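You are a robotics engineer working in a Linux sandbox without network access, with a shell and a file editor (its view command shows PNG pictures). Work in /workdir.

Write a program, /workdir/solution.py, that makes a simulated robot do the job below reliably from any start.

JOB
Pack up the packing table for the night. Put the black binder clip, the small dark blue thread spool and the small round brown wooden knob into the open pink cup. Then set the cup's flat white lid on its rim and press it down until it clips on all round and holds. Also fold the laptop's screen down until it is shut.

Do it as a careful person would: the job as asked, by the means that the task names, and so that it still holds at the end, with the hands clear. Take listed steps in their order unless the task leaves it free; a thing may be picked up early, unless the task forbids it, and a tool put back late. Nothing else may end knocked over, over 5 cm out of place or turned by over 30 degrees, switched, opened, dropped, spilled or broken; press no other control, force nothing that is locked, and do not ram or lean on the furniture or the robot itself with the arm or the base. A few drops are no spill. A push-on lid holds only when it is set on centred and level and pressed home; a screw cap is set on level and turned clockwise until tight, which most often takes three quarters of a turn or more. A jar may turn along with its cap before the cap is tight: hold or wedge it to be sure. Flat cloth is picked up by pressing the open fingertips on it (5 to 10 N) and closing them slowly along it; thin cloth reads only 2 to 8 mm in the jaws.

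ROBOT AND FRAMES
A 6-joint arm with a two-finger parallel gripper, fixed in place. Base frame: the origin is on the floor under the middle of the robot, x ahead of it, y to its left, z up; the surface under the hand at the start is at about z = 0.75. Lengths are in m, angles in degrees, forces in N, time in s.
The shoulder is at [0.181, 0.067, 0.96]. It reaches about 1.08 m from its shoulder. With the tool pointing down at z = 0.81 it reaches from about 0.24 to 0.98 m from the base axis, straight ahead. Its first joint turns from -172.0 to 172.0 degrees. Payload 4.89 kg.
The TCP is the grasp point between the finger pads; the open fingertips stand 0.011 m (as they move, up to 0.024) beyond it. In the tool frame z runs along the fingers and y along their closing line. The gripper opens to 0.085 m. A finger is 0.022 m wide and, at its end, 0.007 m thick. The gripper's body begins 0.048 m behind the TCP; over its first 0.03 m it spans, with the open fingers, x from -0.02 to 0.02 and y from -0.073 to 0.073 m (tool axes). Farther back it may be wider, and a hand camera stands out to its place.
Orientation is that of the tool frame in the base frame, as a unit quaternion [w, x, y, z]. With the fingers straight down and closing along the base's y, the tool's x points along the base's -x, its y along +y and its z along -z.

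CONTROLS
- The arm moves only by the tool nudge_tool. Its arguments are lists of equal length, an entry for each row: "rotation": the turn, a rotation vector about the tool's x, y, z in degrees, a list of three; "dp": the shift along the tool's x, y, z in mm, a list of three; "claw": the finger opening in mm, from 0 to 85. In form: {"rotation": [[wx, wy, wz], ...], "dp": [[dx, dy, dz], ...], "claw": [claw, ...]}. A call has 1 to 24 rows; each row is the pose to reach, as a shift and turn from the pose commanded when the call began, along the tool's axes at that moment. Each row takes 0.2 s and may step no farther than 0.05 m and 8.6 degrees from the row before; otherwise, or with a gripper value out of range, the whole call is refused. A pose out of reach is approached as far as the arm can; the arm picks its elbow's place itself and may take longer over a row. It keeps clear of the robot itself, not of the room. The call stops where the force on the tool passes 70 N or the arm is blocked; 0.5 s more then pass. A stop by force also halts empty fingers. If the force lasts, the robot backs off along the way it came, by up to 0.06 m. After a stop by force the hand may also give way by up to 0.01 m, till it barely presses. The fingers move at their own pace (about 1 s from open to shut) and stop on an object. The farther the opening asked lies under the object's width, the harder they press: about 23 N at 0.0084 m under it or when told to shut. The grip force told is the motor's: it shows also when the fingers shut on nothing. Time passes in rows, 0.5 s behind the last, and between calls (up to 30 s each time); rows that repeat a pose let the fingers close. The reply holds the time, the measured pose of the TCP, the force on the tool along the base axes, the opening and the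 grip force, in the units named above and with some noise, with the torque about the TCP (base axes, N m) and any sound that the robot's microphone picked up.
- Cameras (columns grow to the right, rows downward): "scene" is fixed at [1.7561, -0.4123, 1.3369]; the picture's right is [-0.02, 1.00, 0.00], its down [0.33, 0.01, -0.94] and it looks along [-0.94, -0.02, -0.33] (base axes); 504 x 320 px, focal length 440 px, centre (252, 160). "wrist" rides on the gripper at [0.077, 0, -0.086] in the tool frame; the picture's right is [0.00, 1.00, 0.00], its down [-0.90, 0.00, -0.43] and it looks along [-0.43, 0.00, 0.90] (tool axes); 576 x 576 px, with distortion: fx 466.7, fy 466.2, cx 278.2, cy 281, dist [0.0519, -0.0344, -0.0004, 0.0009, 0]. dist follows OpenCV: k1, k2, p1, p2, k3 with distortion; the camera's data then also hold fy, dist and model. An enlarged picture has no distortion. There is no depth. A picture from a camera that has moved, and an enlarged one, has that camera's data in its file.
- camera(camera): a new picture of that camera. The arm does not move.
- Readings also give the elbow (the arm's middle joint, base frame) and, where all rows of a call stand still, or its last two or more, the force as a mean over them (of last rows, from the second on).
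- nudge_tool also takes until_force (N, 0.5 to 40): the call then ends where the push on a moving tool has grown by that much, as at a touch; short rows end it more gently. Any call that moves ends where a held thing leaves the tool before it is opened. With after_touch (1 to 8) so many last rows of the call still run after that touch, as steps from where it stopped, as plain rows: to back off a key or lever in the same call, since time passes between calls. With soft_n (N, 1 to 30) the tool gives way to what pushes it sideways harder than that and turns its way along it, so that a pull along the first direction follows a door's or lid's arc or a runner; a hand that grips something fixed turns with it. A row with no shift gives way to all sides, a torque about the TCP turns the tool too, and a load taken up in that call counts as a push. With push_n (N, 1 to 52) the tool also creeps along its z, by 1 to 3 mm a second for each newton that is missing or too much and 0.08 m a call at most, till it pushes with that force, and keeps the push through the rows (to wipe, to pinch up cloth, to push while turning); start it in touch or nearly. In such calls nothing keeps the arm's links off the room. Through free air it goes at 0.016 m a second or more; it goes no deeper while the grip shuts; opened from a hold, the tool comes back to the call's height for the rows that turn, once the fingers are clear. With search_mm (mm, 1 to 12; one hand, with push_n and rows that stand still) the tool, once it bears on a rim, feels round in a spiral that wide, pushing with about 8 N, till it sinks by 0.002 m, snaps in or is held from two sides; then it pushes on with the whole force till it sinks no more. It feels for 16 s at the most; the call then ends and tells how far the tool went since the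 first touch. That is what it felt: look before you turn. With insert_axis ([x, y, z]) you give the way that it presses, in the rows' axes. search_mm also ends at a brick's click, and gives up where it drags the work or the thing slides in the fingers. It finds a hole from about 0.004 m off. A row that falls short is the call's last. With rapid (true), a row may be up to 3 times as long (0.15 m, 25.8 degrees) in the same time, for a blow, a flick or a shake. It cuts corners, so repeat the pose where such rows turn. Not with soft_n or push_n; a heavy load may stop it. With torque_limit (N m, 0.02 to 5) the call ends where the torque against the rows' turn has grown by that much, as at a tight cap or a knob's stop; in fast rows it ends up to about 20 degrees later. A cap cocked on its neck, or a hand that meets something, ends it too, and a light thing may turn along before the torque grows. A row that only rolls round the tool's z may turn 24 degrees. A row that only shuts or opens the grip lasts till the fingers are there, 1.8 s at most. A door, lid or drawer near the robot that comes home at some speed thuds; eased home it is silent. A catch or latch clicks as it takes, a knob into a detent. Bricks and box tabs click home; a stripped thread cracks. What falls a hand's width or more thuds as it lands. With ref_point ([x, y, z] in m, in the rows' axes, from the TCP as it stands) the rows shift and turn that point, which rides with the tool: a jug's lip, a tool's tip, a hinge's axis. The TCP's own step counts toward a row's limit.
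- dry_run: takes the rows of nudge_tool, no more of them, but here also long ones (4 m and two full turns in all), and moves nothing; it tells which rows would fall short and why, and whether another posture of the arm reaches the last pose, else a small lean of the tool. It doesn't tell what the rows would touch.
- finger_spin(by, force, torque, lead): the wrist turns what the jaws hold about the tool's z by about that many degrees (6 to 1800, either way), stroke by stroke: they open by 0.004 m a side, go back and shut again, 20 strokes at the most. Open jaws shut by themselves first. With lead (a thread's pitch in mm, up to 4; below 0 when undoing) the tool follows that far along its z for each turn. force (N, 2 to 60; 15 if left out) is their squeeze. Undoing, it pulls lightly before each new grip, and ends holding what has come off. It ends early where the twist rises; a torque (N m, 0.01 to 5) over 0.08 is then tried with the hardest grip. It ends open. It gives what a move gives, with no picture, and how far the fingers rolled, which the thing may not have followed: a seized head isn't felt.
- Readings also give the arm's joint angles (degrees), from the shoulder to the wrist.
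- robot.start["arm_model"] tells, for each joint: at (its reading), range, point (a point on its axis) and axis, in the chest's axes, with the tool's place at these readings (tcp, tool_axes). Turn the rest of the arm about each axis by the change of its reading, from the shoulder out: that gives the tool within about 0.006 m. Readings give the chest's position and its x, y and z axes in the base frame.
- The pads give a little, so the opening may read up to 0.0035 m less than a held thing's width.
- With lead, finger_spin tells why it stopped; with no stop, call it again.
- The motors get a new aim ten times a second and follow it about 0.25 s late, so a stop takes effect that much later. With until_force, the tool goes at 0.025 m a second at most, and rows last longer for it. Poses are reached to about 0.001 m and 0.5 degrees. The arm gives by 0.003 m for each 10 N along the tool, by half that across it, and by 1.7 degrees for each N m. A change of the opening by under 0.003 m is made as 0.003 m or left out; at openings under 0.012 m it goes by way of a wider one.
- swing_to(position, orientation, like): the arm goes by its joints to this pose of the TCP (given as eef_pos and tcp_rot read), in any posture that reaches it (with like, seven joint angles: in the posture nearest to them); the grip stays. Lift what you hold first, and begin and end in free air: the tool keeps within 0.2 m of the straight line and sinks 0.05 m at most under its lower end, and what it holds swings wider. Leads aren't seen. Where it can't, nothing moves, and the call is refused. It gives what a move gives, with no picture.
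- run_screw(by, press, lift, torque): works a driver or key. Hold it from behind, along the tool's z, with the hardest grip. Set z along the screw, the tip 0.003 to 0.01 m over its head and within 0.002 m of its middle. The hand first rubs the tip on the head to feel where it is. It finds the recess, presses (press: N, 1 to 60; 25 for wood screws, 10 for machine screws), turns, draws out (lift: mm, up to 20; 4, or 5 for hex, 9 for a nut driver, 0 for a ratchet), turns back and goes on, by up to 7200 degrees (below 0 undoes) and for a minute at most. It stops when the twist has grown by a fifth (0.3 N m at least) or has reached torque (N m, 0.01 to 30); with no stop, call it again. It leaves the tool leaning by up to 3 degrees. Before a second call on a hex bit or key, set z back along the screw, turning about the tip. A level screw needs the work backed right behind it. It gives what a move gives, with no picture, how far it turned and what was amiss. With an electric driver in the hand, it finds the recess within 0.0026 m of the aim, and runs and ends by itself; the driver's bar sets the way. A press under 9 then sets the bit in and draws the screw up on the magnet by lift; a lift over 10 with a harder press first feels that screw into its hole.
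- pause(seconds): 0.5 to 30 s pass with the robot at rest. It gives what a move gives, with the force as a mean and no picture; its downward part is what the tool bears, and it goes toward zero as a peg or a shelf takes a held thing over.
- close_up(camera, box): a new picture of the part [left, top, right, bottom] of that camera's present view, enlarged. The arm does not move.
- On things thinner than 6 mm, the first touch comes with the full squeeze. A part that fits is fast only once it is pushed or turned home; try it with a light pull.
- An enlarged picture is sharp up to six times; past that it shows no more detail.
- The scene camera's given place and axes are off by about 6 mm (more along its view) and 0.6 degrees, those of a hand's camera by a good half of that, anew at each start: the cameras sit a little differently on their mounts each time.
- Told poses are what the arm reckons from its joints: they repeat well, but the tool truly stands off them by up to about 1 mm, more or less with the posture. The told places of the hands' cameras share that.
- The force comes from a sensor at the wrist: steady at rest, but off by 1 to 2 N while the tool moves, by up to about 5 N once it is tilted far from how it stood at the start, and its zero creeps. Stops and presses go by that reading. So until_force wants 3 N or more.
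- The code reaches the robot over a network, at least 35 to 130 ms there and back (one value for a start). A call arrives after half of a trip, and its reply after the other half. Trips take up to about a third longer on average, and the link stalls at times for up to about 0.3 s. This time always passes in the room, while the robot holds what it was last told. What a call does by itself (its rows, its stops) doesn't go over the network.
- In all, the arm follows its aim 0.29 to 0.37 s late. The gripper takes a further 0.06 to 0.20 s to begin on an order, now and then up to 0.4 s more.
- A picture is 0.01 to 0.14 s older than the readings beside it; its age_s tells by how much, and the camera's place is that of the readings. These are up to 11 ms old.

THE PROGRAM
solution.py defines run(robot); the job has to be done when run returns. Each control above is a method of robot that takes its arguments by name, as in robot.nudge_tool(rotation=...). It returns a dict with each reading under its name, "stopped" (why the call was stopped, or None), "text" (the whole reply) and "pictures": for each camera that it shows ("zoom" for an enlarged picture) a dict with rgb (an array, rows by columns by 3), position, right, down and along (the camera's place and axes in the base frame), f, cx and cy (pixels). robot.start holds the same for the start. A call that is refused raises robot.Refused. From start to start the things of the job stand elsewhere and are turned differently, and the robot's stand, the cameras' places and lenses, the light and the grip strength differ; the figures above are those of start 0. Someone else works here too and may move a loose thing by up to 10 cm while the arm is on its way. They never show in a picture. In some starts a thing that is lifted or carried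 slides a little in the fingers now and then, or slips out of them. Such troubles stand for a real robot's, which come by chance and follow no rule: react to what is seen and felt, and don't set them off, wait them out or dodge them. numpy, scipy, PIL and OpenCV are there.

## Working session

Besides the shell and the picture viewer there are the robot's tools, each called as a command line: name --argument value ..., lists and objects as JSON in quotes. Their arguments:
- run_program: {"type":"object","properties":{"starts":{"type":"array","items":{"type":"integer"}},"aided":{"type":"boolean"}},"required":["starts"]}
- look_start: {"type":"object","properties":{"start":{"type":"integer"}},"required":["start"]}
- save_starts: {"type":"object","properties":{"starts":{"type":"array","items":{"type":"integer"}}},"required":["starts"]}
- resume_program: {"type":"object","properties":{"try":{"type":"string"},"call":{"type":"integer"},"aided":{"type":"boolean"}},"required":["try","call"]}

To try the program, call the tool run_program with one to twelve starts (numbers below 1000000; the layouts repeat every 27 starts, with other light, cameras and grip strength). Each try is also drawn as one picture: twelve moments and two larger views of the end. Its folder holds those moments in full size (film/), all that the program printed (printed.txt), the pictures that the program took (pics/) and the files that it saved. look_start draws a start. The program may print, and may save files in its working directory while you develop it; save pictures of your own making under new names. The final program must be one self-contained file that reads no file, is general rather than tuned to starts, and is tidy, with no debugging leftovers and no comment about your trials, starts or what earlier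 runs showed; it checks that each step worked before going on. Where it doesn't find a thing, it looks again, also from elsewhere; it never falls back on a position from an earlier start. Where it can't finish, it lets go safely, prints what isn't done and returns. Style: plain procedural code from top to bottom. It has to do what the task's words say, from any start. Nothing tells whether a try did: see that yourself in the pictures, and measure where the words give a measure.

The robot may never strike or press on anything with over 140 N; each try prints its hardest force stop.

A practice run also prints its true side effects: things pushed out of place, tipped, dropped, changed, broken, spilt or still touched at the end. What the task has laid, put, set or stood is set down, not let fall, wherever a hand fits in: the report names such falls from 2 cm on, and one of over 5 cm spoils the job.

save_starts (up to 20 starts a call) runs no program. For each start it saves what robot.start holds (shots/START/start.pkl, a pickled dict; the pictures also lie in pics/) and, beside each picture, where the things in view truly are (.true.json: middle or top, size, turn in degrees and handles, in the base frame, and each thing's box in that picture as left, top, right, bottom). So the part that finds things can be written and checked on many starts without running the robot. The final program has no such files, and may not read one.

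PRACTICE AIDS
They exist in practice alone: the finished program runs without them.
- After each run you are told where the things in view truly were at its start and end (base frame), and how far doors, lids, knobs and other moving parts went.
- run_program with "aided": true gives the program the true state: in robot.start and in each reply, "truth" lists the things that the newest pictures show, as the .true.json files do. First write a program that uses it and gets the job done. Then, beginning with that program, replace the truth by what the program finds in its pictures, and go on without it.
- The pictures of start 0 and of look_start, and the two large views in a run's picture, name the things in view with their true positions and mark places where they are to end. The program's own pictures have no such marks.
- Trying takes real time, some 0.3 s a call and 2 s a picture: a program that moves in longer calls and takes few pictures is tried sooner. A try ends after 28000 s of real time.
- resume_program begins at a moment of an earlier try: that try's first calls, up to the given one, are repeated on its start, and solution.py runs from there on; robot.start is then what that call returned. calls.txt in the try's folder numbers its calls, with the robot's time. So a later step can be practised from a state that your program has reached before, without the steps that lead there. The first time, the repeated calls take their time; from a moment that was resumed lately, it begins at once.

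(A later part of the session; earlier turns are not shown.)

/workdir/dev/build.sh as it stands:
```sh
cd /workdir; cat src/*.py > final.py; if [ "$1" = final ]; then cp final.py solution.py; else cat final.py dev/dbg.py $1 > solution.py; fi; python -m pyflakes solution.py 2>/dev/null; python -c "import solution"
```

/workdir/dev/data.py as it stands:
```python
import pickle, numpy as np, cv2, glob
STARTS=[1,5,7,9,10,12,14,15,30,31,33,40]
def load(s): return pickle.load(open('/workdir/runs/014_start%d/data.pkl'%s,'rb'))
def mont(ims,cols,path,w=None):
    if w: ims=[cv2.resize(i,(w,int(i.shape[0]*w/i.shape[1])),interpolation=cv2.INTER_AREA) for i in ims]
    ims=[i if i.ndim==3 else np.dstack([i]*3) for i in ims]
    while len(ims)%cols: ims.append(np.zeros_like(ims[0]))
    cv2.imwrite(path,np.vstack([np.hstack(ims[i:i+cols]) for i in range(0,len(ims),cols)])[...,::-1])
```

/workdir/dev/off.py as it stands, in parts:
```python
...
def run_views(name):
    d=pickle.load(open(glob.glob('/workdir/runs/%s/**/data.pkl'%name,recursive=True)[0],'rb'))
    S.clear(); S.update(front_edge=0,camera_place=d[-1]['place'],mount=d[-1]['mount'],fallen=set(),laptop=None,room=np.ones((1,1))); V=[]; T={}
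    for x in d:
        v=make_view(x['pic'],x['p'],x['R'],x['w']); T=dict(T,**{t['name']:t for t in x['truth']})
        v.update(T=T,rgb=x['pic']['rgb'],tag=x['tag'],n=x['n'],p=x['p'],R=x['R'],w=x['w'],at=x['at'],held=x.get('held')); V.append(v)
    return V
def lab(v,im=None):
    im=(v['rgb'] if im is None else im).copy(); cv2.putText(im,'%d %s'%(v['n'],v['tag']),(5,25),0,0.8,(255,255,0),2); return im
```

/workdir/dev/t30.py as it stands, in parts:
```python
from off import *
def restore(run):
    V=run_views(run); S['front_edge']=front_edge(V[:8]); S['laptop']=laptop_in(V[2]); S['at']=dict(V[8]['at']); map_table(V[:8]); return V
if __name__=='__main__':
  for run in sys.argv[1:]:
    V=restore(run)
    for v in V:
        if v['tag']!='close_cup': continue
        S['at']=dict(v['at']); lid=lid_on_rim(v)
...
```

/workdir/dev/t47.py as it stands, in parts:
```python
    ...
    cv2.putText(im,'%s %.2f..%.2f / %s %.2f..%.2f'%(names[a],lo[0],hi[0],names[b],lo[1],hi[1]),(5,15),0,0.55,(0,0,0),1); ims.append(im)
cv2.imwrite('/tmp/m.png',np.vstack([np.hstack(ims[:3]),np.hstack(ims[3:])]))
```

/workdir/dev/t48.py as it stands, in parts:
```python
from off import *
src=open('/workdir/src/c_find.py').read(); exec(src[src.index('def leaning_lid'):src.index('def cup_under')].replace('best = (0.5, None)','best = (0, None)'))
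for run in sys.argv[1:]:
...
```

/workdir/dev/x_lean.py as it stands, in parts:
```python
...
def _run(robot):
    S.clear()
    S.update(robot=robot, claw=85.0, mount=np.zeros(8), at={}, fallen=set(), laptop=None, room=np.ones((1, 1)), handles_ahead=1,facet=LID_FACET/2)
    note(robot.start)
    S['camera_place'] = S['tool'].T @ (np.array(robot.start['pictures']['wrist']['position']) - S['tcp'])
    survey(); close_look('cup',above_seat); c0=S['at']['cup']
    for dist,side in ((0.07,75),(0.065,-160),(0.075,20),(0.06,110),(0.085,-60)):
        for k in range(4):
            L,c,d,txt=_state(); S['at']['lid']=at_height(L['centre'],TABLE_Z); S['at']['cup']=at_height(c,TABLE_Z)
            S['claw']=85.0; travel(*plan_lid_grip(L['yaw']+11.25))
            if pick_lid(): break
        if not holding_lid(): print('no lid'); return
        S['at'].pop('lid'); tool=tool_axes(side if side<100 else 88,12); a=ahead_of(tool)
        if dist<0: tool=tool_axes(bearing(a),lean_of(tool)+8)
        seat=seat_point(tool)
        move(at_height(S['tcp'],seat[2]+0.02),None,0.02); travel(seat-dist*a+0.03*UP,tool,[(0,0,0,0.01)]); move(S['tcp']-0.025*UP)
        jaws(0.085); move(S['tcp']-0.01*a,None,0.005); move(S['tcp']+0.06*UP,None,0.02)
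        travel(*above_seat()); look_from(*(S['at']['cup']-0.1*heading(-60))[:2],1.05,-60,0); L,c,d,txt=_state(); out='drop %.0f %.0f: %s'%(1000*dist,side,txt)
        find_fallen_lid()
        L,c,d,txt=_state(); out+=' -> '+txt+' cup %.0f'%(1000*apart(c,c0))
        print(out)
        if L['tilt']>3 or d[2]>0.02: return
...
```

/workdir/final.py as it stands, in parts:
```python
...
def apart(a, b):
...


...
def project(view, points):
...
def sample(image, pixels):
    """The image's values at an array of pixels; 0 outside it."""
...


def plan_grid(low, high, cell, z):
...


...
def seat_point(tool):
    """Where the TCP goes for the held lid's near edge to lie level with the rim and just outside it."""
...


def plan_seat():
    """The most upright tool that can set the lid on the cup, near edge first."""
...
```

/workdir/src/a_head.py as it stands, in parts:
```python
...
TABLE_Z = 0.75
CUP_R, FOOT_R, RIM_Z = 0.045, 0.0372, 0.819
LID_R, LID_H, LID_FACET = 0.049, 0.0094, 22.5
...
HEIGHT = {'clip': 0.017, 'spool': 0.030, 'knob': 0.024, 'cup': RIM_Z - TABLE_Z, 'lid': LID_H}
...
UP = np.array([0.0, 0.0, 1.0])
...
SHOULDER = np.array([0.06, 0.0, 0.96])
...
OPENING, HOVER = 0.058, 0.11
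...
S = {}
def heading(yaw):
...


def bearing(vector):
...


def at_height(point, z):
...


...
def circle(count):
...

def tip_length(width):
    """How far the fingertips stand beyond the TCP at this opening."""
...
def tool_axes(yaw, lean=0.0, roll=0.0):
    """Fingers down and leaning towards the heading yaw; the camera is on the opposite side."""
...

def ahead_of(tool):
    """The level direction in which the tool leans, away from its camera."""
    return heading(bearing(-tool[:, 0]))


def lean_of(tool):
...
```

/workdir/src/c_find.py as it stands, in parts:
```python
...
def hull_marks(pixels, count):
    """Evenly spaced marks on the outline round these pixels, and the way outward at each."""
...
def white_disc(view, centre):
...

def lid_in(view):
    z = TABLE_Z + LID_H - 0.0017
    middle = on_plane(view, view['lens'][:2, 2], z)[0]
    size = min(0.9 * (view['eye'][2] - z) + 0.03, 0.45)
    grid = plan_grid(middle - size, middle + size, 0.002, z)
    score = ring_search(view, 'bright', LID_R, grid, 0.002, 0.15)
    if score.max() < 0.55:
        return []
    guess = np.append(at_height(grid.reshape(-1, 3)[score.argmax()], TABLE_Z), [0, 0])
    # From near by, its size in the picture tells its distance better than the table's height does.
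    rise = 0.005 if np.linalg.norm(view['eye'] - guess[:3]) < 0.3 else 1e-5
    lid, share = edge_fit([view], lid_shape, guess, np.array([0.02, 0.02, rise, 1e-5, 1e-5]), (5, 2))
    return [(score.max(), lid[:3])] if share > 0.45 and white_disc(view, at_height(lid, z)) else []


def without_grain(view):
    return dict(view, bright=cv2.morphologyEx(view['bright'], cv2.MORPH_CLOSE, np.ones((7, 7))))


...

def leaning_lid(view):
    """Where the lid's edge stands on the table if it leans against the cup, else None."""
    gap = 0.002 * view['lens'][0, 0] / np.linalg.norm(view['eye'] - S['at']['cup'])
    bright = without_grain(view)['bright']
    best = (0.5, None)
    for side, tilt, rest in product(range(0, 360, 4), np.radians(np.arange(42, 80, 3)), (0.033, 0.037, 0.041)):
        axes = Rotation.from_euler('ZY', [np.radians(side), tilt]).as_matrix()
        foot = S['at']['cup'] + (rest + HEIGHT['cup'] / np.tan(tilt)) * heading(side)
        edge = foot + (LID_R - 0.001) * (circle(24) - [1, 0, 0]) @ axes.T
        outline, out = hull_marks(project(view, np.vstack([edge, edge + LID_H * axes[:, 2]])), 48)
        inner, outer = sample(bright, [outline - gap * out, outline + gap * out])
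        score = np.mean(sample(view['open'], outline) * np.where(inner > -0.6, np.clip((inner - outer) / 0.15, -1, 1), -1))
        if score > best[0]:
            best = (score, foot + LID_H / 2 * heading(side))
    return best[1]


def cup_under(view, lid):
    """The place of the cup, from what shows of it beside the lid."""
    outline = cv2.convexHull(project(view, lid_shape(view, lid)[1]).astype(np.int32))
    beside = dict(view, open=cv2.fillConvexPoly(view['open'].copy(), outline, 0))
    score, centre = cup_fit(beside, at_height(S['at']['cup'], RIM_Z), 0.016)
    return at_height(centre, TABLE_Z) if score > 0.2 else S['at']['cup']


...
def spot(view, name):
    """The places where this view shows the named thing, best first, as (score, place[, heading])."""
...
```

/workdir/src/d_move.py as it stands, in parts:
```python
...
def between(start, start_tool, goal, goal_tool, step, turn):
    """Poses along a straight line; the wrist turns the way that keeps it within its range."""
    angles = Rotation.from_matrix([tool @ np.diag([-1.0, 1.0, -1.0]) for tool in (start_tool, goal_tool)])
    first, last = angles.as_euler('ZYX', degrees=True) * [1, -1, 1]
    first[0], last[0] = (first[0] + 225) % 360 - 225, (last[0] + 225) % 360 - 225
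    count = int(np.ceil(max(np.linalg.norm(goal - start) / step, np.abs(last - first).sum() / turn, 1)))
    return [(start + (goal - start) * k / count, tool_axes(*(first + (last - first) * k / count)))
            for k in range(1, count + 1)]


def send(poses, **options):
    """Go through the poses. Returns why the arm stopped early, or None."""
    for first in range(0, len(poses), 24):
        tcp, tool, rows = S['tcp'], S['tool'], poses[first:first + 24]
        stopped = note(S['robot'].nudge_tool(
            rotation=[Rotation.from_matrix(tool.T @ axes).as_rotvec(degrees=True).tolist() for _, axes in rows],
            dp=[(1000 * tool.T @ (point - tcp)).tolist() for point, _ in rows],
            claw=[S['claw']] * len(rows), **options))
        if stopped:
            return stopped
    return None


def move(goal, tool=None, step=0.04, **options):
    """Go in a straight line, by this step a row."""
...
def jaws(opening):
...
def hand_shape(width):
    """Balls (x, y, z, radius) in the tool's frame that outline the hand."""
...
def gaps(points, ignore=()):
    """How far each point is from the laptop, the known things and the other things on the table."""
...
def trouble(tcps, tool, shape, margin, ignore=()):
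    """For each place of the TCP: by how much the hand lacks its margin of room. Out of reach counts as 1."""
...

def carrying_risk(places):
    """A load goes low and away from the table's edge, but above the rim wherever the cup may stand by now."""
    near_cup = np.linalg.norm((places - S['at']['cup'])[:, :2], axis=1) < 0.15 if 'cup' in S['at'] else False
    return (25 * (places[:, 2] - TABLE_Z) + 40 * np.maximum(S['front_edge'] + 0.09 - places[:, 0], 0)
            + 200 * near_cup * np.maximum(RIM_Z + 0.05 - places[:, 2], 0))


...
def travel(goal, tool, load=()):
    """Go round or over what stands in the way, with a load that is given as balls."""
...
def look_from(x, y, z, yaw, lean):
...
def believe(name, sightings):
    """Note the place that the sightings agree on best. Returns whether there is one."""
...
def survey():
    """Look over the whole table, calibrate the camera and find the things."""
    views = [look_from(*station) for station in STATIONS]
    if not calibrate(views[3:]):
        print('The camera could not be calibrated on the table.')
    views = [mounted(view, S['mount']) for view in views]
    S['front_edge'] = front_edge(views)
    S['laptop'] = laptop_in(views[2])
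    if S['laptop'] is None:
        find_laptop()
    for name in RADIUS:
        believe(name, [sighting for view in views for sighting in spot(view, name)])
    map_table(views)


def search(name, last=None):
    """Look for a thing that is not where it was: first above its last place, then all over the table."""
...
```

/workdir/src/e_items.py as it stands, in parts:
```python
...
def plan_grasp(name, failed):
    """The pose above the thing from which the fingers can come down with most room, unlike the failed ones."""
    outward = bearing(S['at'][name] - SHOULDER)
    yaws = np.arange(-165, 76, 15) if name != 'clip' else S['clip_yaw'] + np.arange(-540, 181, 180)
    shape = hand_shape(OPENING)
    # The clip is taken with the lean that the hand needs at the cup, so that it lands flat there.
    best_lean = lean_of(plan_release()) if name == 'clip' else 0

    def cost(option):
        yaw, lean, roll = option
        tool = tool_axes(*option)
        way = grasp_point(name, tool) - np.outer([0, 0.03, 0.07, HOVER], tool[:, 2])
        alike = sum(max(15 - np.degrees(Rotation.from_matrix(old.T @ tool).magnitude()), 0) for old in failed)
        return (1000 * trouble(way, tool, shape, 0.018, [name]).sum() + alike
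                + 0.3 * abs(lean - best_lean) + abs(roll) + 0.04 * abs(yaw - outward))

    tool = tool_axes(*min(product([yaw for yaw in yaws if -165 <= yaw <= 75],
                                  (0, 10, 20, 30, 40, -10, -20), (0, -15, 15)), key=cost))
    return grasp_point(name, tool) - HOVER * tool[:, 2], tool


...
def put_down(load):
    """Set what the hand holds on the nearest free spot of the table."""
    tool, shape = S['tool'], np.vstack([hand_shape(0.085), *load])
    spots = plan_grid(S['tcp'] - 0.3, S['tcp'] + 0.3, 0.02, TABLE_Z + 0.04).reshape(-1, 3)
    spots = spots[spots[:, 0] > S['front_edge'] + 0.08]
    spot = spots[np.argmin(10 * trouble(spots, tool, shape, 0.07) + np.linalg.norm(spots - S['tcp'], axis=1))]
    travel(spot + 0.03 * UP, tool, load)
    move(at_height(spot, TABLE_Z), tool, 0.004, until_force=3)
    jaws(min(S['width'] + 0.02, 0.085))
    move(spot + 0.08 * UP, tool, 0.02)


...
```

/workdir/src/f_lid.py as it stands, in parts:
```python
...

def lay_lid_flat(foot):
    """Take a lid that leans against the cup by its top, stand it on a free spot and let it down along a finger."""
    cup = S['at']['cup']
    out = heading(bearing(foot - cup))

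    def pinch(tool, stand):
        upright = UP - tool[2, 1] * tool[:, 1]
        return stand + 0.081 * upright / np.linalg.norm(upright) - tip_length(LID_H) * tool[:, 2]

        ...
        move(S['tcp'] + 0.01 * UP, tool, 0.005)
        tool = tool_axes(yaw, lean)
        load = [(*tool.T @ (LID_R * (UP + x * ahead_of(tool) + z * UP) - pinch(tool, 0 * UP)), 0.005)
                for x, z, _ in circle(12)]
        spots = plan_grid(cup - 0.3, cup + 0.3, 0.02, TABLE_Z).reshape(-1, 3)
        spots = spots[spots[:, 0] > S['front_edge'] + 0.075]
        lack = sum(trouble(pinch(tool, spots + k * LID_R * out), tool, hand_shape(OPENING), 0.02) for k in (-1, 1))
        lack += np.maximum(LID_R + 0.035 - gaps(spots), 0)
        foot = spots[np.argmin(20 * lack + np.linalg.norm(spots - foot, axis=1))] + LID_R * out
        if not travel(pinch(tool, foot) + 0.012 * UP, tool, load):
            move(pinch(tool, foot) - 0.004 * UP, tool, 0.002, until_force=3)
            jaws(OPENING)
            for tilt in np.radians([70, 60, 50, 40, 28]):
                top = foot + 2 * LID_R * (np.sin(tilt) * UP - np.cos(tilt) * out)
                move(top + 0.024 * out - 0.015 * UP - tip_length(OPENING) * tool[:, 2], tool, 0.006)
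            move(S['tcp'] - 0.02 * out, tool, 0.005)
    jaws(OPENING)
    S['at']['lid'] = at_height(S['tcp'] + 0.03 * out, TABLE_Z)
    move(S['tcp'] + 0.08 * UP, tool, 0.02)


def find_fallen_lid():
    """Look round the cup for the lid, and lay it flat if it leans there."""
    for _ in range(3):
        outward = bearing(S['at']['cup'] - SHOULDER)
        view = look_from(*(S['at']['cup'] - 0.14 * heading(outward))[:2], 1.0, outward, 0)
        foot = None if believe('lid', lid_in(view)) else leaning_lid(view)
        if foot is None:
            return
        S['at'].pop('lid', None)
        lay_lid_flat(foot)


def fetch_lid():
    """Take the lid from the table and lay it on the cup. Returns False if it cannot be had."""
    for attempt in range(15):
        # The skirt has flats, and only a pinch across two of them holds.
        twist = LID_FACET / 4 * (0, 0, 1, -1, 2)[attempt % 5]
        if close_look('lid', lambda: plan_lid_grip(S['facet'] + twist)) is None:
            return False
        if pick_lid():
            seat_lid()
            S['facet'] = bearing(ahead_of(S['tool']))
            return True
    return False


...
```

```bash
cd /workdir && python - <<'EOF'
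p='/workdir/src/d_move.py'; s=open(p).read()
s=s.replace('''    for first in range(0, len(poses), 24):
        tcp, tool, rows = S['tcp'], S['tool'], poses[first:first + 24]
''','''    while poses:
        tcp, tool = S['tcp'], S['tool']
        catch_up = between(tcp, tool, *poses[0], 0.049, 8.5)[:-1]
        if len(catch_up) > 12:
            return 'out of reach'
        rows, poses = (catch_up + poses)[:24], (catch_up + poses)[24:]
''')
s=s.replace('''        believe(name, [sighting for view in views for sighting in spot(view, name)])
''','''        if not believe(name, [sighting for view in views for sighting in spot(view, name)]):
            search(name)
''')
open(p,'w').write(s)

p='/workdir/src/c_find.py'; s=open(p).read()
a=s.index("def leaning_lid(view):"); b=s.index("def cup_under(")
s=s[:a]+'''def leaning_lid(views):
    """Where the lid's edge stands on the table if it leans against the cup, else None."""
    def contrast(view, corners):
        outline, out = hull_marks(project(view, corners), 48)
        inner, outer = sample(view['bright'], [outline - 3 * out, outline + 3 * out])
        return np.mean(sample(view['open'], outline) * np.where(inner > -0.6, np.clip((inner - outer) / 0.15, -1, 1), -1))

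    views, best = [without_grain(view) for view in views], (0.5, None)
    for side, tilt, rest in product(range(0, 360, 4), np.radians(np.arange(42, 80, 3)), (0.033, 0.037, 0.041)):
        axes = Rotation.from_euler('ZY', [np.radians(side), tilt]).as_matrix()
        foot = S['at']['cup'] + (rest + HEIGHT['cup'] / np.tan(tilt)) * heading(side)
        edge = foot + (LID_R - 0.001) * (circle(24) - [1, 0, 0]) @ axes.T
        score = np.mean([contrast(view, np.vstack([edge, edge + LID_H * axes[:, 2]])) for view in views])
        if score > best[0]:
            best = (score, foot + LID_H / 2 * heading(side))
    return best[1]


'''+s[b:]
open(p,'w').write(s)

p='/workdir/src/f_lid.py'; s=open(p).read()
a=s.index("def find_fallen_lid():"); b=s.index("def fetch_lid():")
s=s[:a]+'''def find_fallen_lid():
    """Look round the cup for the lid, and lay it flat if it leans there."""
    cup = S['at']['cup']
    for _ in range(3):
        views = [look_from(*(cup - 0.14 * heading(yaw))[:2], 1.02, yaw, 0)
                 for yaw in bearing(cup - SHOULDER) + np.array([-30, 20])]
        foot = None if believe('lid', lid_in(views[0]) + lid_in(views[1])) else leaning_lid(views)
        if foot is None or lay_lid_flat(foot):
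            return


'''+s[b:]
a=s.index("def lay_lid_flat(foot):"); b=s.index("def find_fallen_lid():")
s=s[:a]+'''def top_pinch(tool, foot):
    """Where the TCP goes to hold the top of the lid that stands on its edge here."""
    upright = UP - tool[2, 1] * tool[:, 1]
    return foot + 0.081 * upright / np.linalg.norm(upright) - tip_length(LID_H) * tool[:, 2]


def take_leaning_lid(foot, out):
    """Hook a finger behind the lid's top, raise the lid and pinch it. Returns whether it is in the hand."""
    def hook(tool):
        finger = [0, -np.sign(tool[:, 1] @ out) * OPENING / 2, tip_length(OPENING)]
        return at_height(S['at']['cup'] + 0.012 * out, RIM_Z + 0.005) - tool @ finger

    def cost(tool):
        way = [hook(tool) + 0.04 * UP, hook(tool), top_pinch(tool, foot)]
        return (1000 * trouble(way, tool, hand_shape(OPENING), 0.015, ['cup']).sum()
                + lean_of(tool) + 60 * abs(tool[:, 2] @ out - 0.17))

    options = product(yaws_along(bearing(out) + 90), range(-20, 21, 5), range(-20, 21, 5))
    tool = min((tool_axes(*option) for option in options), key=cost)
    S['claw'] = 1000 * OPENING
    travel(hook(tool) + 0.04 * UP, tool)
    if not move(hook(tool), tool, 0.005, until_force=4) and not move(top_pinch(tool, foot), tool, 0.004, until_force=5):
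        jaws(0)
        move(S['tcp'] + 0.01 * UP, tool, 0.005)
    return S['claw'] == 0 and S['width'] > 0.005


def lay_lid_flat(foot):
    """Stand the leaning lid on a free spot and let it slide down along a finger. Returns whether it was had."""
    S['at'].pop('lid', None)
    out = heading(bearing(foot - S['at']['cup']))
    taken = take_leaning_lid(foot, out)
    if taken:
        tool = tool_axes(*angles_of(S['tool'])[:2])
        disc = [LID_R * (UP + x * ahead_of(tool) + z * UP) - top_pinch(tool, 0 * UP) for x, z, _ in circle(12)]
        spots = free_spots(LID_R + 0.035)
        lack = sum(trouble(top_pinch(tool, spots + k * LID_R * out), tool, hand_shape(OPENING), 0.02) for k in (-1, 1))
        S['at']['lid'] = spots[np.argmin(20 * lack + np.linalg.norm(spots - foot, axis=1))]
        foot = S['at']['lid'] + LID_R * out
        taken = not travel(top_pinch(tool, foot) + 0.012 * UP, tool, [(*point @ tool, 0.005) for point in disc])
    if taken:
        move(top_pinch(tool, foot) - 0.004 * UP, tool, 0.002, until_force=3)
        jaws(OPENING)
        for tilt in np.radians([70, 60, 50, 40, 28]):
            top = foot + 2 * LID_R * (np.sin(tilt) * UP - np.cos(tilt) * out)
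            move(top + 0.024 * out - 0.015 * UP - tip_length(OPENING) * tool[:, 2], tool, 0.006)
        move(S['tcp'] - 0.02 * out, tool, 0.005)
    jaws(OPENING)
    move(S['tcp'] + 0.08 * UP, None, 0.02)
    return taken


'''+s[b:]
# the lid is not an obstacle while it is carried
s=s.replace('''        S['at']['lid'] = spots[np.argmin(20 * lack + np.linalg.norm(spots - foot, axis=1))]
        foot = S['at']['lid'] + LID_R * out
''','''        foot = spots[np.argmin(20 * lack + np.linalg.norm(spots - foot, axis=1))] + LID_R * out
''')
s=s.replace('''    jaws(OPENING)
    move(S['tcp'] + 0.08 * UP, None, 0.02)
    return taken
''','''    S['at']['lid'] = foot - LID_R * out
    jaws(OPENING)
    move(S['tcp'] + 0.08 * UP, None, 0.02)
    return taken
''')
open(p,'w').write(s)

p='/workdir/src/a_head.py'; s=open(p).read()
s=s.replace('''def ahead_of(tool):''','''def angles_of(tool):
    """The tool's yaw, lean and roll, with the yaw in the range that the wrist turns through."""
    yaw, pitch, roll = Rotation.from_matrix(tool @ np.diag([-1.0, 1.0, -1.0])).as_euler('ZYX', degrees=True)
    return np.array([(yaw + 225) % 360 - 225, -pitch, roll])


def yaws_along(line):
    """The yaws in the wrist's range that lie along this heading, either way."""
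    return np.arange((line + 165) % 180 - 165, 76, 180)


def ahead_of(tool):''')
open(p,'w').write(s)

p='/workdir/src/d_move.py'; s=open(p).read()
s=s.replace('''    angles = Rotation.from_matrix([tool @ np.diag([-1.0, 1.0, -1.0]) for tool in (start_tool, goal_tool)])
    first, last = angles.as_euler('ZYX', degrees=True) * [1, -1, 1]
    first[0], last[0] = (first[0] + 225) % 360 - 225, (last[0] + 225) % 360 - 225
''','''    first, last = angles_of(start_tool), angles_of(goal_tool)
''')
s=s.replace('''def carrying_risk(places):''','''def free_spots(room):
    """The spots of the table round the hand that have this much room, or else the most."""
    spots = plan_grid(S['tcp'] - 0.3, S['tcp'] + 0.3, 0.02, TABLE_Z).reshape(-1, 3)
    free = np.minimum(gaps(spots + 0.1 * UP * 0), spots[:, 0] - S['front_edge'])
    return spots[free >= min(room, free.max())]


def carrying_risk(places):'''.replace(" + 0.1 * UP * 0",""))
open(p,'w').write(s)

p='/workdir/src/e_items.py'; s=open(p).read()
s=s.replace("np.arange(-165, 76, 15) if name != 'clip' else S['clip_yaw'] + np.arange(-540, 181, 180)","yaws_along(S['clip_yaw']) if name == 'clip' else range(-165, 76, 15)")
s=s.replace('''    tool = tool_axes(*min(product([yaw for yaw in yaws if -165 <= yaw <= 75],
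                                  (0, 10, 20, 30, 40, -10, -20), (0, -15, 15)), key=cost))
''','''    tool = tool_axes(*min(product(yaws, (0, 10, 20, 30, 40, -10, -20), (0, -15, 15)), key=cost))
''')
s=s.replace('''    spots = plan_grid(S['tcp'] - 0.3, S['tcp'] + 0.3, 0.02, TABLE_Z + 0.04).reshape(-1, 3)
    spots = spots[spots[:, 0] > S['front_edge'] + 0.08]
''','''    spots = free_spots(0.08) + 0.04 * UP
''')
open(p,'w').write(s)
EOF
sh dev/build.sh dev/x_lean.py; cd dev; python - <<'EOF'
from off import *
V=run_views('038_start11'); last=None
for v in V:
    t=v['T'].get('laptop lid'); 
    s=(t['centre'],v['T'].get('laptop',{}).get('centre'))
    if s!=last: print(v['n'],v['tag'],s,np.round(v['p'],3))
    last=s
EOF
```

```text
3 survey ([0.557, -0.387, 0.853], None) [ 0.42 -0.    1.2 ]
27 close_look ([0.557, -0.387, 0.853], [0.73, -0.35, 0.757]) [ 0.5  -0.66  0.9 ]
238 None ([0.563, -0.389, 0.853], [0.73, -0.35, 0.757]) [ 0.48 -0.6   1.05]
241 None ([0.563, -0.389, 0.853], [0.735, -0.349, 0.757]) [ 0.45 -0.57  1.  ]
```

```bash
cd /workdir/dev; cat > t49.py <<'EOF'
import os
from off import *
from t30 import restore
from multiprocessing import Pool
def one(run):
    cv2.setNumThreads(1)
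    V=restore(run); c0=S['at']['cup']; out=[]
    for d in [0*UP]+list(0.08*circle(6)):
        S['at']['cup']=c0+d
        if gaps(S['at']['cup'][None],['cup','knob','lid'])[0]<0.05 or S['at']['cup'][0]<S['front_edge']+0.05: continue
        for n in ('clip','spool','knob'): S['at'].pop(n,None)
        t=plan_seat(); way=seat_point(t)+[0*UP,0.03*UP,-0.06*ahead_of(t),-0.12*ahead_of(t)]
        out.append('%s%s'%(np.round(angles_of(t)[:2]).astype(int).tolist(),'' if trouble(way,t,hand_shape(0.085),0.02,['cup','lid']).max()==0 else np.round(1000*trouble(way,t,hand_shape(0.085),0.02,['cup','lid'])).astype(int).tolist()))
    return '%s %s %s'%(run,np.round(c0[:2],2),' '.join(out))
runs='031_start27 031_start28 024_start29 031_start30 031_start31 031_start32 024_start33 031_start34 024_start35 024_start36 031_start37 031_start38 024_start12 019_start13 014_start14 014_start15'.split()
with Pool(2) as p: print('\n'.join(p.map(one,runs,1)))
EOF
python t49.py
```

```text
multiprocessing.pool.RemoteTraceback: 
"""
Traceback (most recent call last):
  File "/workdir/dev/t49.py", line 7, in one
    V=restore(run); c0=S['at']['cup']; out=[]
  File "/workdir/dev/t30.py", line 3, in restore
    V=run_views(run); S['front_edge']=front_edge(V[:8]); S['laptop']=laptop_in(V[2]); S['at']=dict(V[8]['at']); map_table(V[:8]); return V
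  File "/workdir/dev/off.py", line 23, in run_views
    S.clear(); S.update(front_edge=0,camera_place=d[-1]['place'],mount=d[-1]['mount'],fallen=set(),laptop=None,room=np.ones((1,1))); V=[]; T={}
                                                  ~~~~~^^^^^^^^^
KeyError: 'place'
"""

The above exception was the direct cause of the following exception:

Traceback (most recent call last):
  File "/workdir/dev/t49.py", line 16, in <module>
    with Pool(2) as p: print('\n'.join(p.map(one,runs,1)))
                                       ~~~~~^^^^^^^^^^^^
KeyError: 'place'
```

```bash
cd /workdir/dev; sed -i 's/ 014_start14 014_start15//' t49.py; python t49.py
```

```text
031_start27 [ 0.51 -0.85] [-62, 12] [-48, 12] [-62, 12] [-66, 12]
031_start28 [ 0.53 -0.8 ] [-40, 12] [-25, 12] [5, 16][2, 11, 0, 0] [-29, 12] [-64, 12] [-64, 12] [-50, 18]
024_start29 [ 0.48 -0.82] [-63, 12] [-49, 12] [-49, 12] [-64, 12] [-68, 12]
031_start30 [ 0.55 -0.79] [-48, 12] [-34, 12] [-13, 12] [-28, 12] [-62, 12] [-62, 12]
031_start31 [ 0.56 -0.84] [-49, 12] [-5, 12] [-29, 12] [-63, 12] [-63, 18]
031_start32 [ 0.46 -0.76] [-62, 12] [-58, 12] [-57, 12] [-62, 12] [-66, 12] [-62, 12]
024_start33 [ 0.52 -0.75] [-58, 12] [-34, 12] [-24, 12] [-58, 12] [-63, 12] [-63, 12]
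031_start34 [ 0.41 -0.77] [-66, 12] [-61, 12] [-61, 12] [-66, 12]
024_start35 [ 0.49 -0.8 ] [-61, 12] [-37, 12] [-37, 12] [-62, 12] [-66, 12] [-66, 12]
024_start36 [ 0.54 -0.72] [-36, 12] [-22, 12] [9, 12] [-26, 12] [-61, 12] [-61, 12] [-56, 12]
031_start37 [ 0.59 -0.74] [-55, 12] [-31, 12] [-10, 12] [-34, 12] [-59, 12] [-59, 12] [-55, 14]
031_start38 [ 0.53 -0.68] [-46, 12] [-21, 12] [9, 26][2, 4, 0, 0] [-25, 12] [-61, 12] [-60, 12] [-46, 12]
024_start12 [ 0.4  -0.89] [-69, 12] [-65, 12] [-65, 12] [-70, 12] [-74, 12]
019_start13 [ 0.55 -0.83] [-60, 12] [-46, 16] [-35, 12] [-60, 12] [-64, 12]
```

```bash
cd /workdir && sed -i "s/((0.07,75),(0.065,-160),(0.075,20),(0.06,110),(0.085,-60))/((0.07,40),(0.065,-160),(0.06,75),(0.06,110),(0.055,-100))/" dev/x_lean.py && sh dev/build.sh dev/x_lean.py
```

```text
(no output)
```

run_program --starts '[11,7]' --aided true

```text
start 11: the program ran to its end; ended at 239 s after 151 calls; force stops 0; side effects: none; picture: runs/039_start11/film.png
truly, at the start (base frame, m): binder clip middle [0.423, -0.044, 0.758], turned -11.0 degrees; dessert cup middle [0.528, -0.682, 0.785], turned -178.0 degrees; thread spool middle [0.509, -0.111, 0.765], turned -80.0 degrees; drawer knob middle [0.313, -0.658, 0.762], turned 22.0 degrees; laptop lid middle [0.557, -0.387, 0.853], turned to 128.0 degrees (shut 0.0, open 135.0); lid middle [0.42, -0.63, 0.755], turned 180.0 degrees; tape packet middle [-0.04, -0.8, 0.947], turned 172.0 degrees; vest box middle [-0.04, -0.798, 0.897], turned -179.0 degrees
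truly, at the end (base frame, m): binder clip middle [0.423, -0.044, 0.758], turned -11.0 degrees; dessert cup middle [0.528, -0.682, 0.785], turned -178.0 degrees; thread spool middle [0.509, -0.111, 0.765], turned -80.0 degrees; drawer knob middle [0.313, -0.658, 0.762], turned 22.0 degrees; laptop lid middle [0.557, -0.387, 0.853], turned to 128.0 degrees (shut 0.0, open 135.0); lid middle [0.515, -0.734, 0.796], turned 178.0 degrees; crumpled tissue middle [0.672, -0.685, 0.77], turned -160.0 degrees; snack wrapper middle [0.69, -0.802, 0.775], turned -180.0 degrees; bag of keys middle [0.4, -0.951, 0.79], turned 180.0 degrees; bits tray middle [0.4, -0.95, 0.775], turned -180.0 degrees
truly, parts that move: laptop lid turns from 0 (shut) to 135 (open) degrees: 128 at the start, 128 to 128 on the way, 128 at the end
found clip:15 spool:2 knob:2 cup:3 lid:4 True
  68 lay_lid_flat True [-50, 0, 0] w 0.0588
drop 70 40: [r55 a-139 z45 t64] -> [r162 a-147 z5 t0] cup 2
  108 lay_lid_flat True [-74, 0, 0] w 0.0577
drop 65 -160: [r54 a18 z46 t64] -> [r97 a-114 z5 t0] cup 2
drop 60 75: [r54 a-104 z46 t65] -> [r54 a-104 z46 t65] cup 2
t 237.7 cpu 23 calls 133 pics 18

start 7: the program ran to its end; ended at 141 s after 108 calls; force stops 0; side effects: none; picture: runs/039_start7/film.png
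truly, at the start (base frame, m): binder clip middle [0.362, 0.127, 0.758], turned 42.0 degrees; dessert cup middle [0.407, -0.767, 0.785], turned 25.0 degrees; thread spool middle [0.451, -0.231, 0.765], turned 141.0 degrees; drawer knob middle [0.342, -0.622, 0.762], turned -78.0 degrees; laptop lid middle [0.557, -0.387, 0.853], turned to 128.0 degrees (shut 0.0, open 135.0); lid middle [0.42, -0.63, 0.755], turned 180.0 degrees
truly, at the end (base frame, m): 
truly, parts that move: laptop lid turns from 0 (shut) to 135 (open) degrees: 128 at the start, 128 to 128 on the way, 128 at the end; snap press lever turns from 0 (shut) to 55 (open) degrees: -0 at the start, -0 to -0 on the way, -0 at the end
found clip:14 spool:0 knob:1 cup:3 lid:4 True
  ! 36 None stopped in row 15: the held thing left t  [0.3674, -0.7362, 0.8808] w 0.0748
drop 70 40: [r138 a85 z5 t0] -> [r138 a85 z5 t0] cup 2
no lid
t 141.2 cpu 13 calls 94 pics 12
```

```bash
cd /workdir/dev; python - <<'EOF'
from off import *
src=open('/workdir/src/c_find.py').read(); exec(src[src.index('def leaning_lid'):src.index('def cup_under')].replace('(0.5, None)','(0, None)').replace('return best[1]','return best'))
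V=run_views('039_start11'); ims=[]
for i,v in enumerate(V):
    if v['n']>40 and abs(v['p'][2]-1.02)<0.003:
        ims.append(lab(v)); S['at']=dict(v['at']); c=S['at']['cup']; L=v['T']['lid']
        print(v['n'],L['centre'],L['tilt'],lid_in(v),(lambda b:(b[0],bearing(b[1]-c),apart(b[1],c)))(leaning_lid([v])))
        if len(ims)%2==0: print('  pair',(lambda b:(b[0],bearing(b[1]-c),apart(b[1],c)))(leaning_lid(V[i-1:i+1])))
V=run_views('039_start7'); ims+= [lab(v) for v in V[-2:]]
mont(ims,4,'/tmp/m.png',450)
EOF
tail -42 ../runs/039_start7/calls.txt | head -5
```

```text
49 [0.486, -0.718, 0.795] 64 [] (np.float32(0.96812516), np.float64(-140.00000000000003), np.float64(0.08153716857408418))
52 [0.486, -0.718, 0.795] 64 [] (np.float32(0.85257083), np.float64(-140.0), np.float64(0.07685725601511557))
  pair (np.float32(0.7311035), np.float64(-140.00000000000003), np.float64(0.08153716857408418))
89 [0.579, -0.665, 0.796] 64 [] (np.float32(0.7526924), np.float64(15.99999999999998), np.float64(0.07242077928628896))
92 [0.579, -0.665, 0.796] 64 [] (np.float32(0.86949795), np.float64(16.00000000000004), np.float64(0.08153716857408408))
  pair (np.float32(0.75382376), np.float64(16.00000000000001), np.float64(0.0865091239306282))
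130 [0.515, -0.734, 0.796] 65 [] (np.float32(0.754786), np.float64(-100.00000000000001), np.float64(0.10782787905655092))
133 [0.515, -0.734, 0.796] 65 [] (np.float32(0.92349976), np.float64(-99.99999999999997), np.float64(0.07242077928628891))
  pair (np.float32(0.45456937), np.float64(-108.0), np.float64(0.10782787905655083))
67 95.3 s nudge_tool
68 96.6 s nudge_tool
69 98.0 s nudge_tool
70 98.1 s camera
71 98.1 s camera
```

View /tmp/m.png

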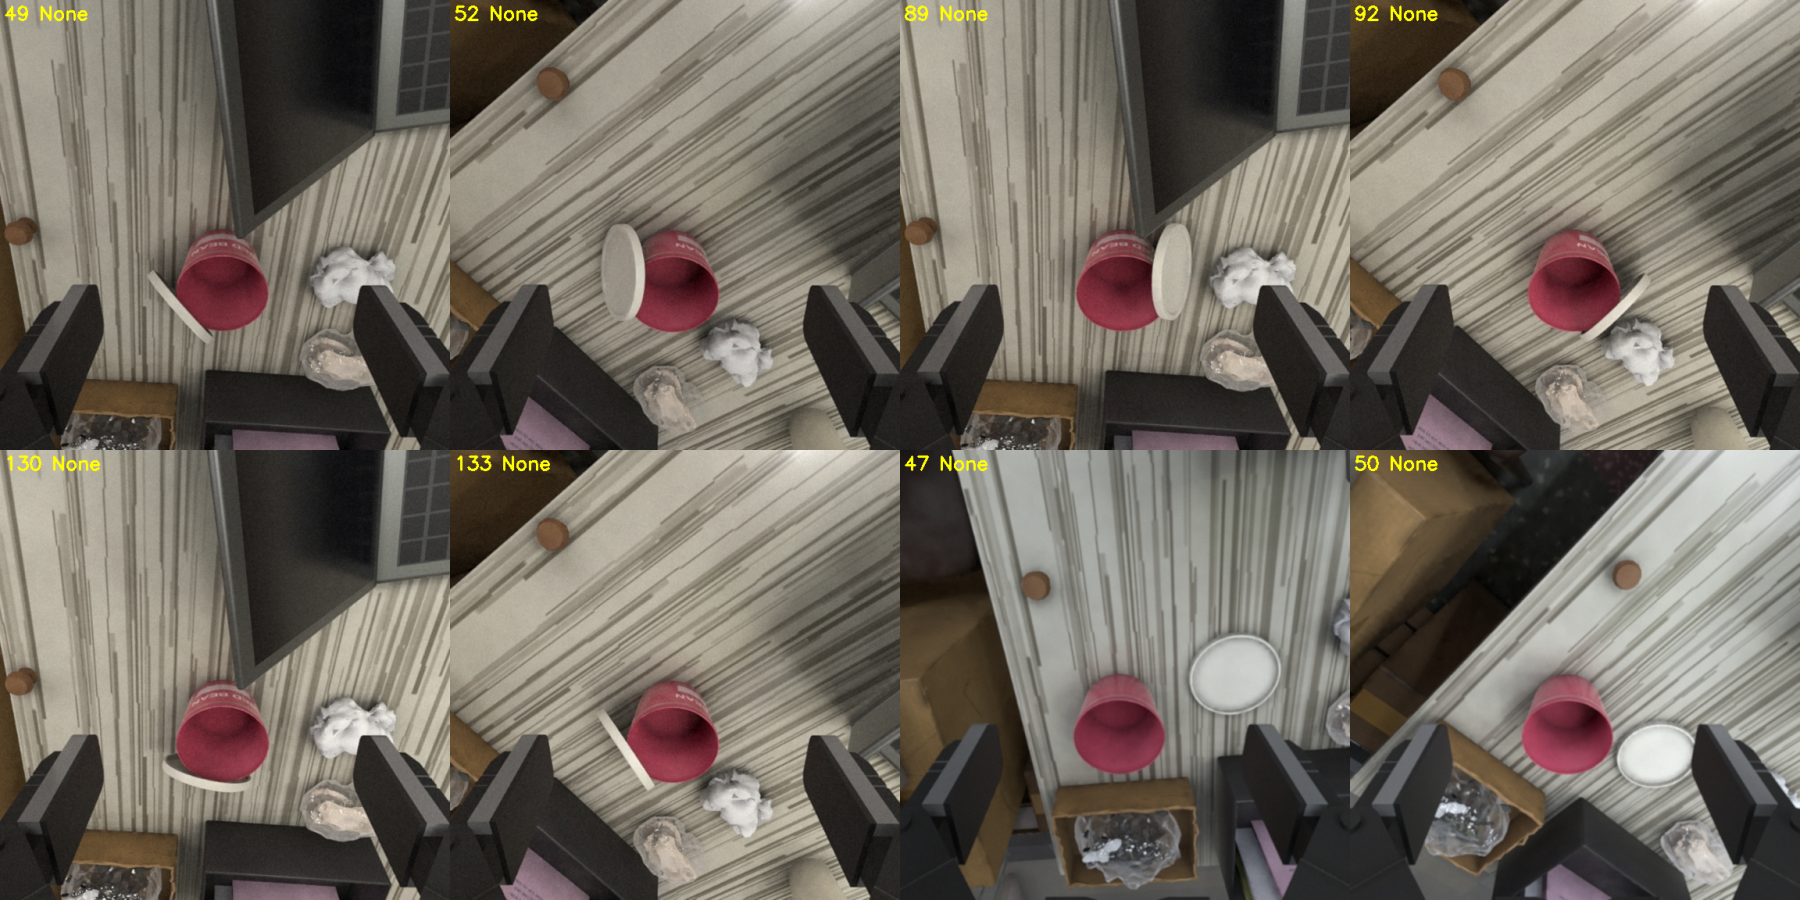

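View /workdir/runs/039_start7/film.png

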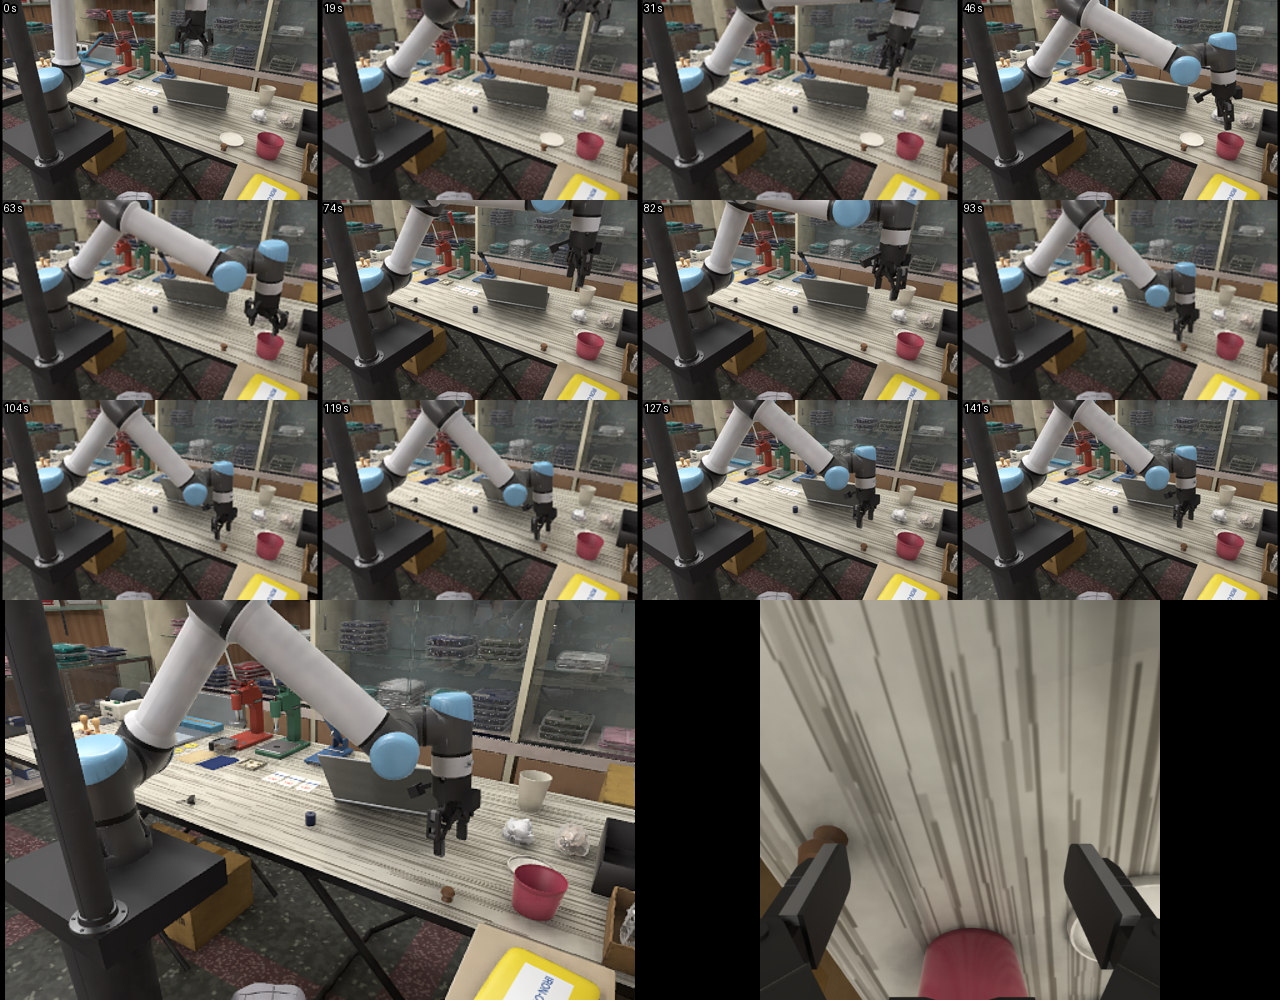

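```bash
cd /workdir/dev; python - <<'EOF'
from off import *
src=open('/workdir/src/c_find.py').read(); exec(src[src.index('def lid_in'):src.index('def without_grain')].replace("    if score.max() < 0.55:","    print('  ring %.2f'%score.max(),grid.reshape(-1, 3)[score.argmax()],end=' ')\n    if score.max() < 0.3:").replace("    return [(score.max()","    print('share %.2f'%share,white_disc(view, at_height(lid, z)),end='')\n    return [(score.max()"))
ims=[]
for run,ns,c in (('039_start7',range(40,60),(0.525,-0.735)),('036_start32',range(75,111),(0.518,-0.832))):
    V=run_views(run)
    for v in V:
        if v['n'] in ns:
            print(run,v['n'],end=''); print(lid_in(v)); px=project(v,at_height(c,0.755)); h=int(0.085*467/np.linalg.norm(v['eye']-at_height(c,0.755)))
            if 0<px[0]<576 and 0<px[1]<576: ims.append(lab(v,cv2.resize(cv2.getRectSubPix(v['rgb'],(2*h,2*h),tuple(map(float,px))),(400,400))))
mont(ims[:8],4,'/tmp/m.png',400)
EOF
```

```text
039_start7 44  ring 0.76 [ 0.54 -0.74  0.76] share 0.68 True[(np.float64(0.7572216661646962), array([ 0.54, -0.74,  0.75]))]
039_start7 47  ring 0.84 [ 0.54 -0.74  0.76] share 0.71 True[(np.float64(0.8367620008066297), array([ 0.53, -0.74,  0.75]))]
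039_start7 50  ring 0.59 [ 0.18 -0.72  0.76] share 0.23 False[]
036_start32 86  ring 0.72 [ 0.52 -0.83  0.76] share 0.64 False[]
036_start32 95  ring 0.71 [ 0.52 -0.83  0.76] share 0.68 False[]
036_start32 104  ring 0.70 [ 0.52 -0.83  0.76] share 0.69 False[]
```

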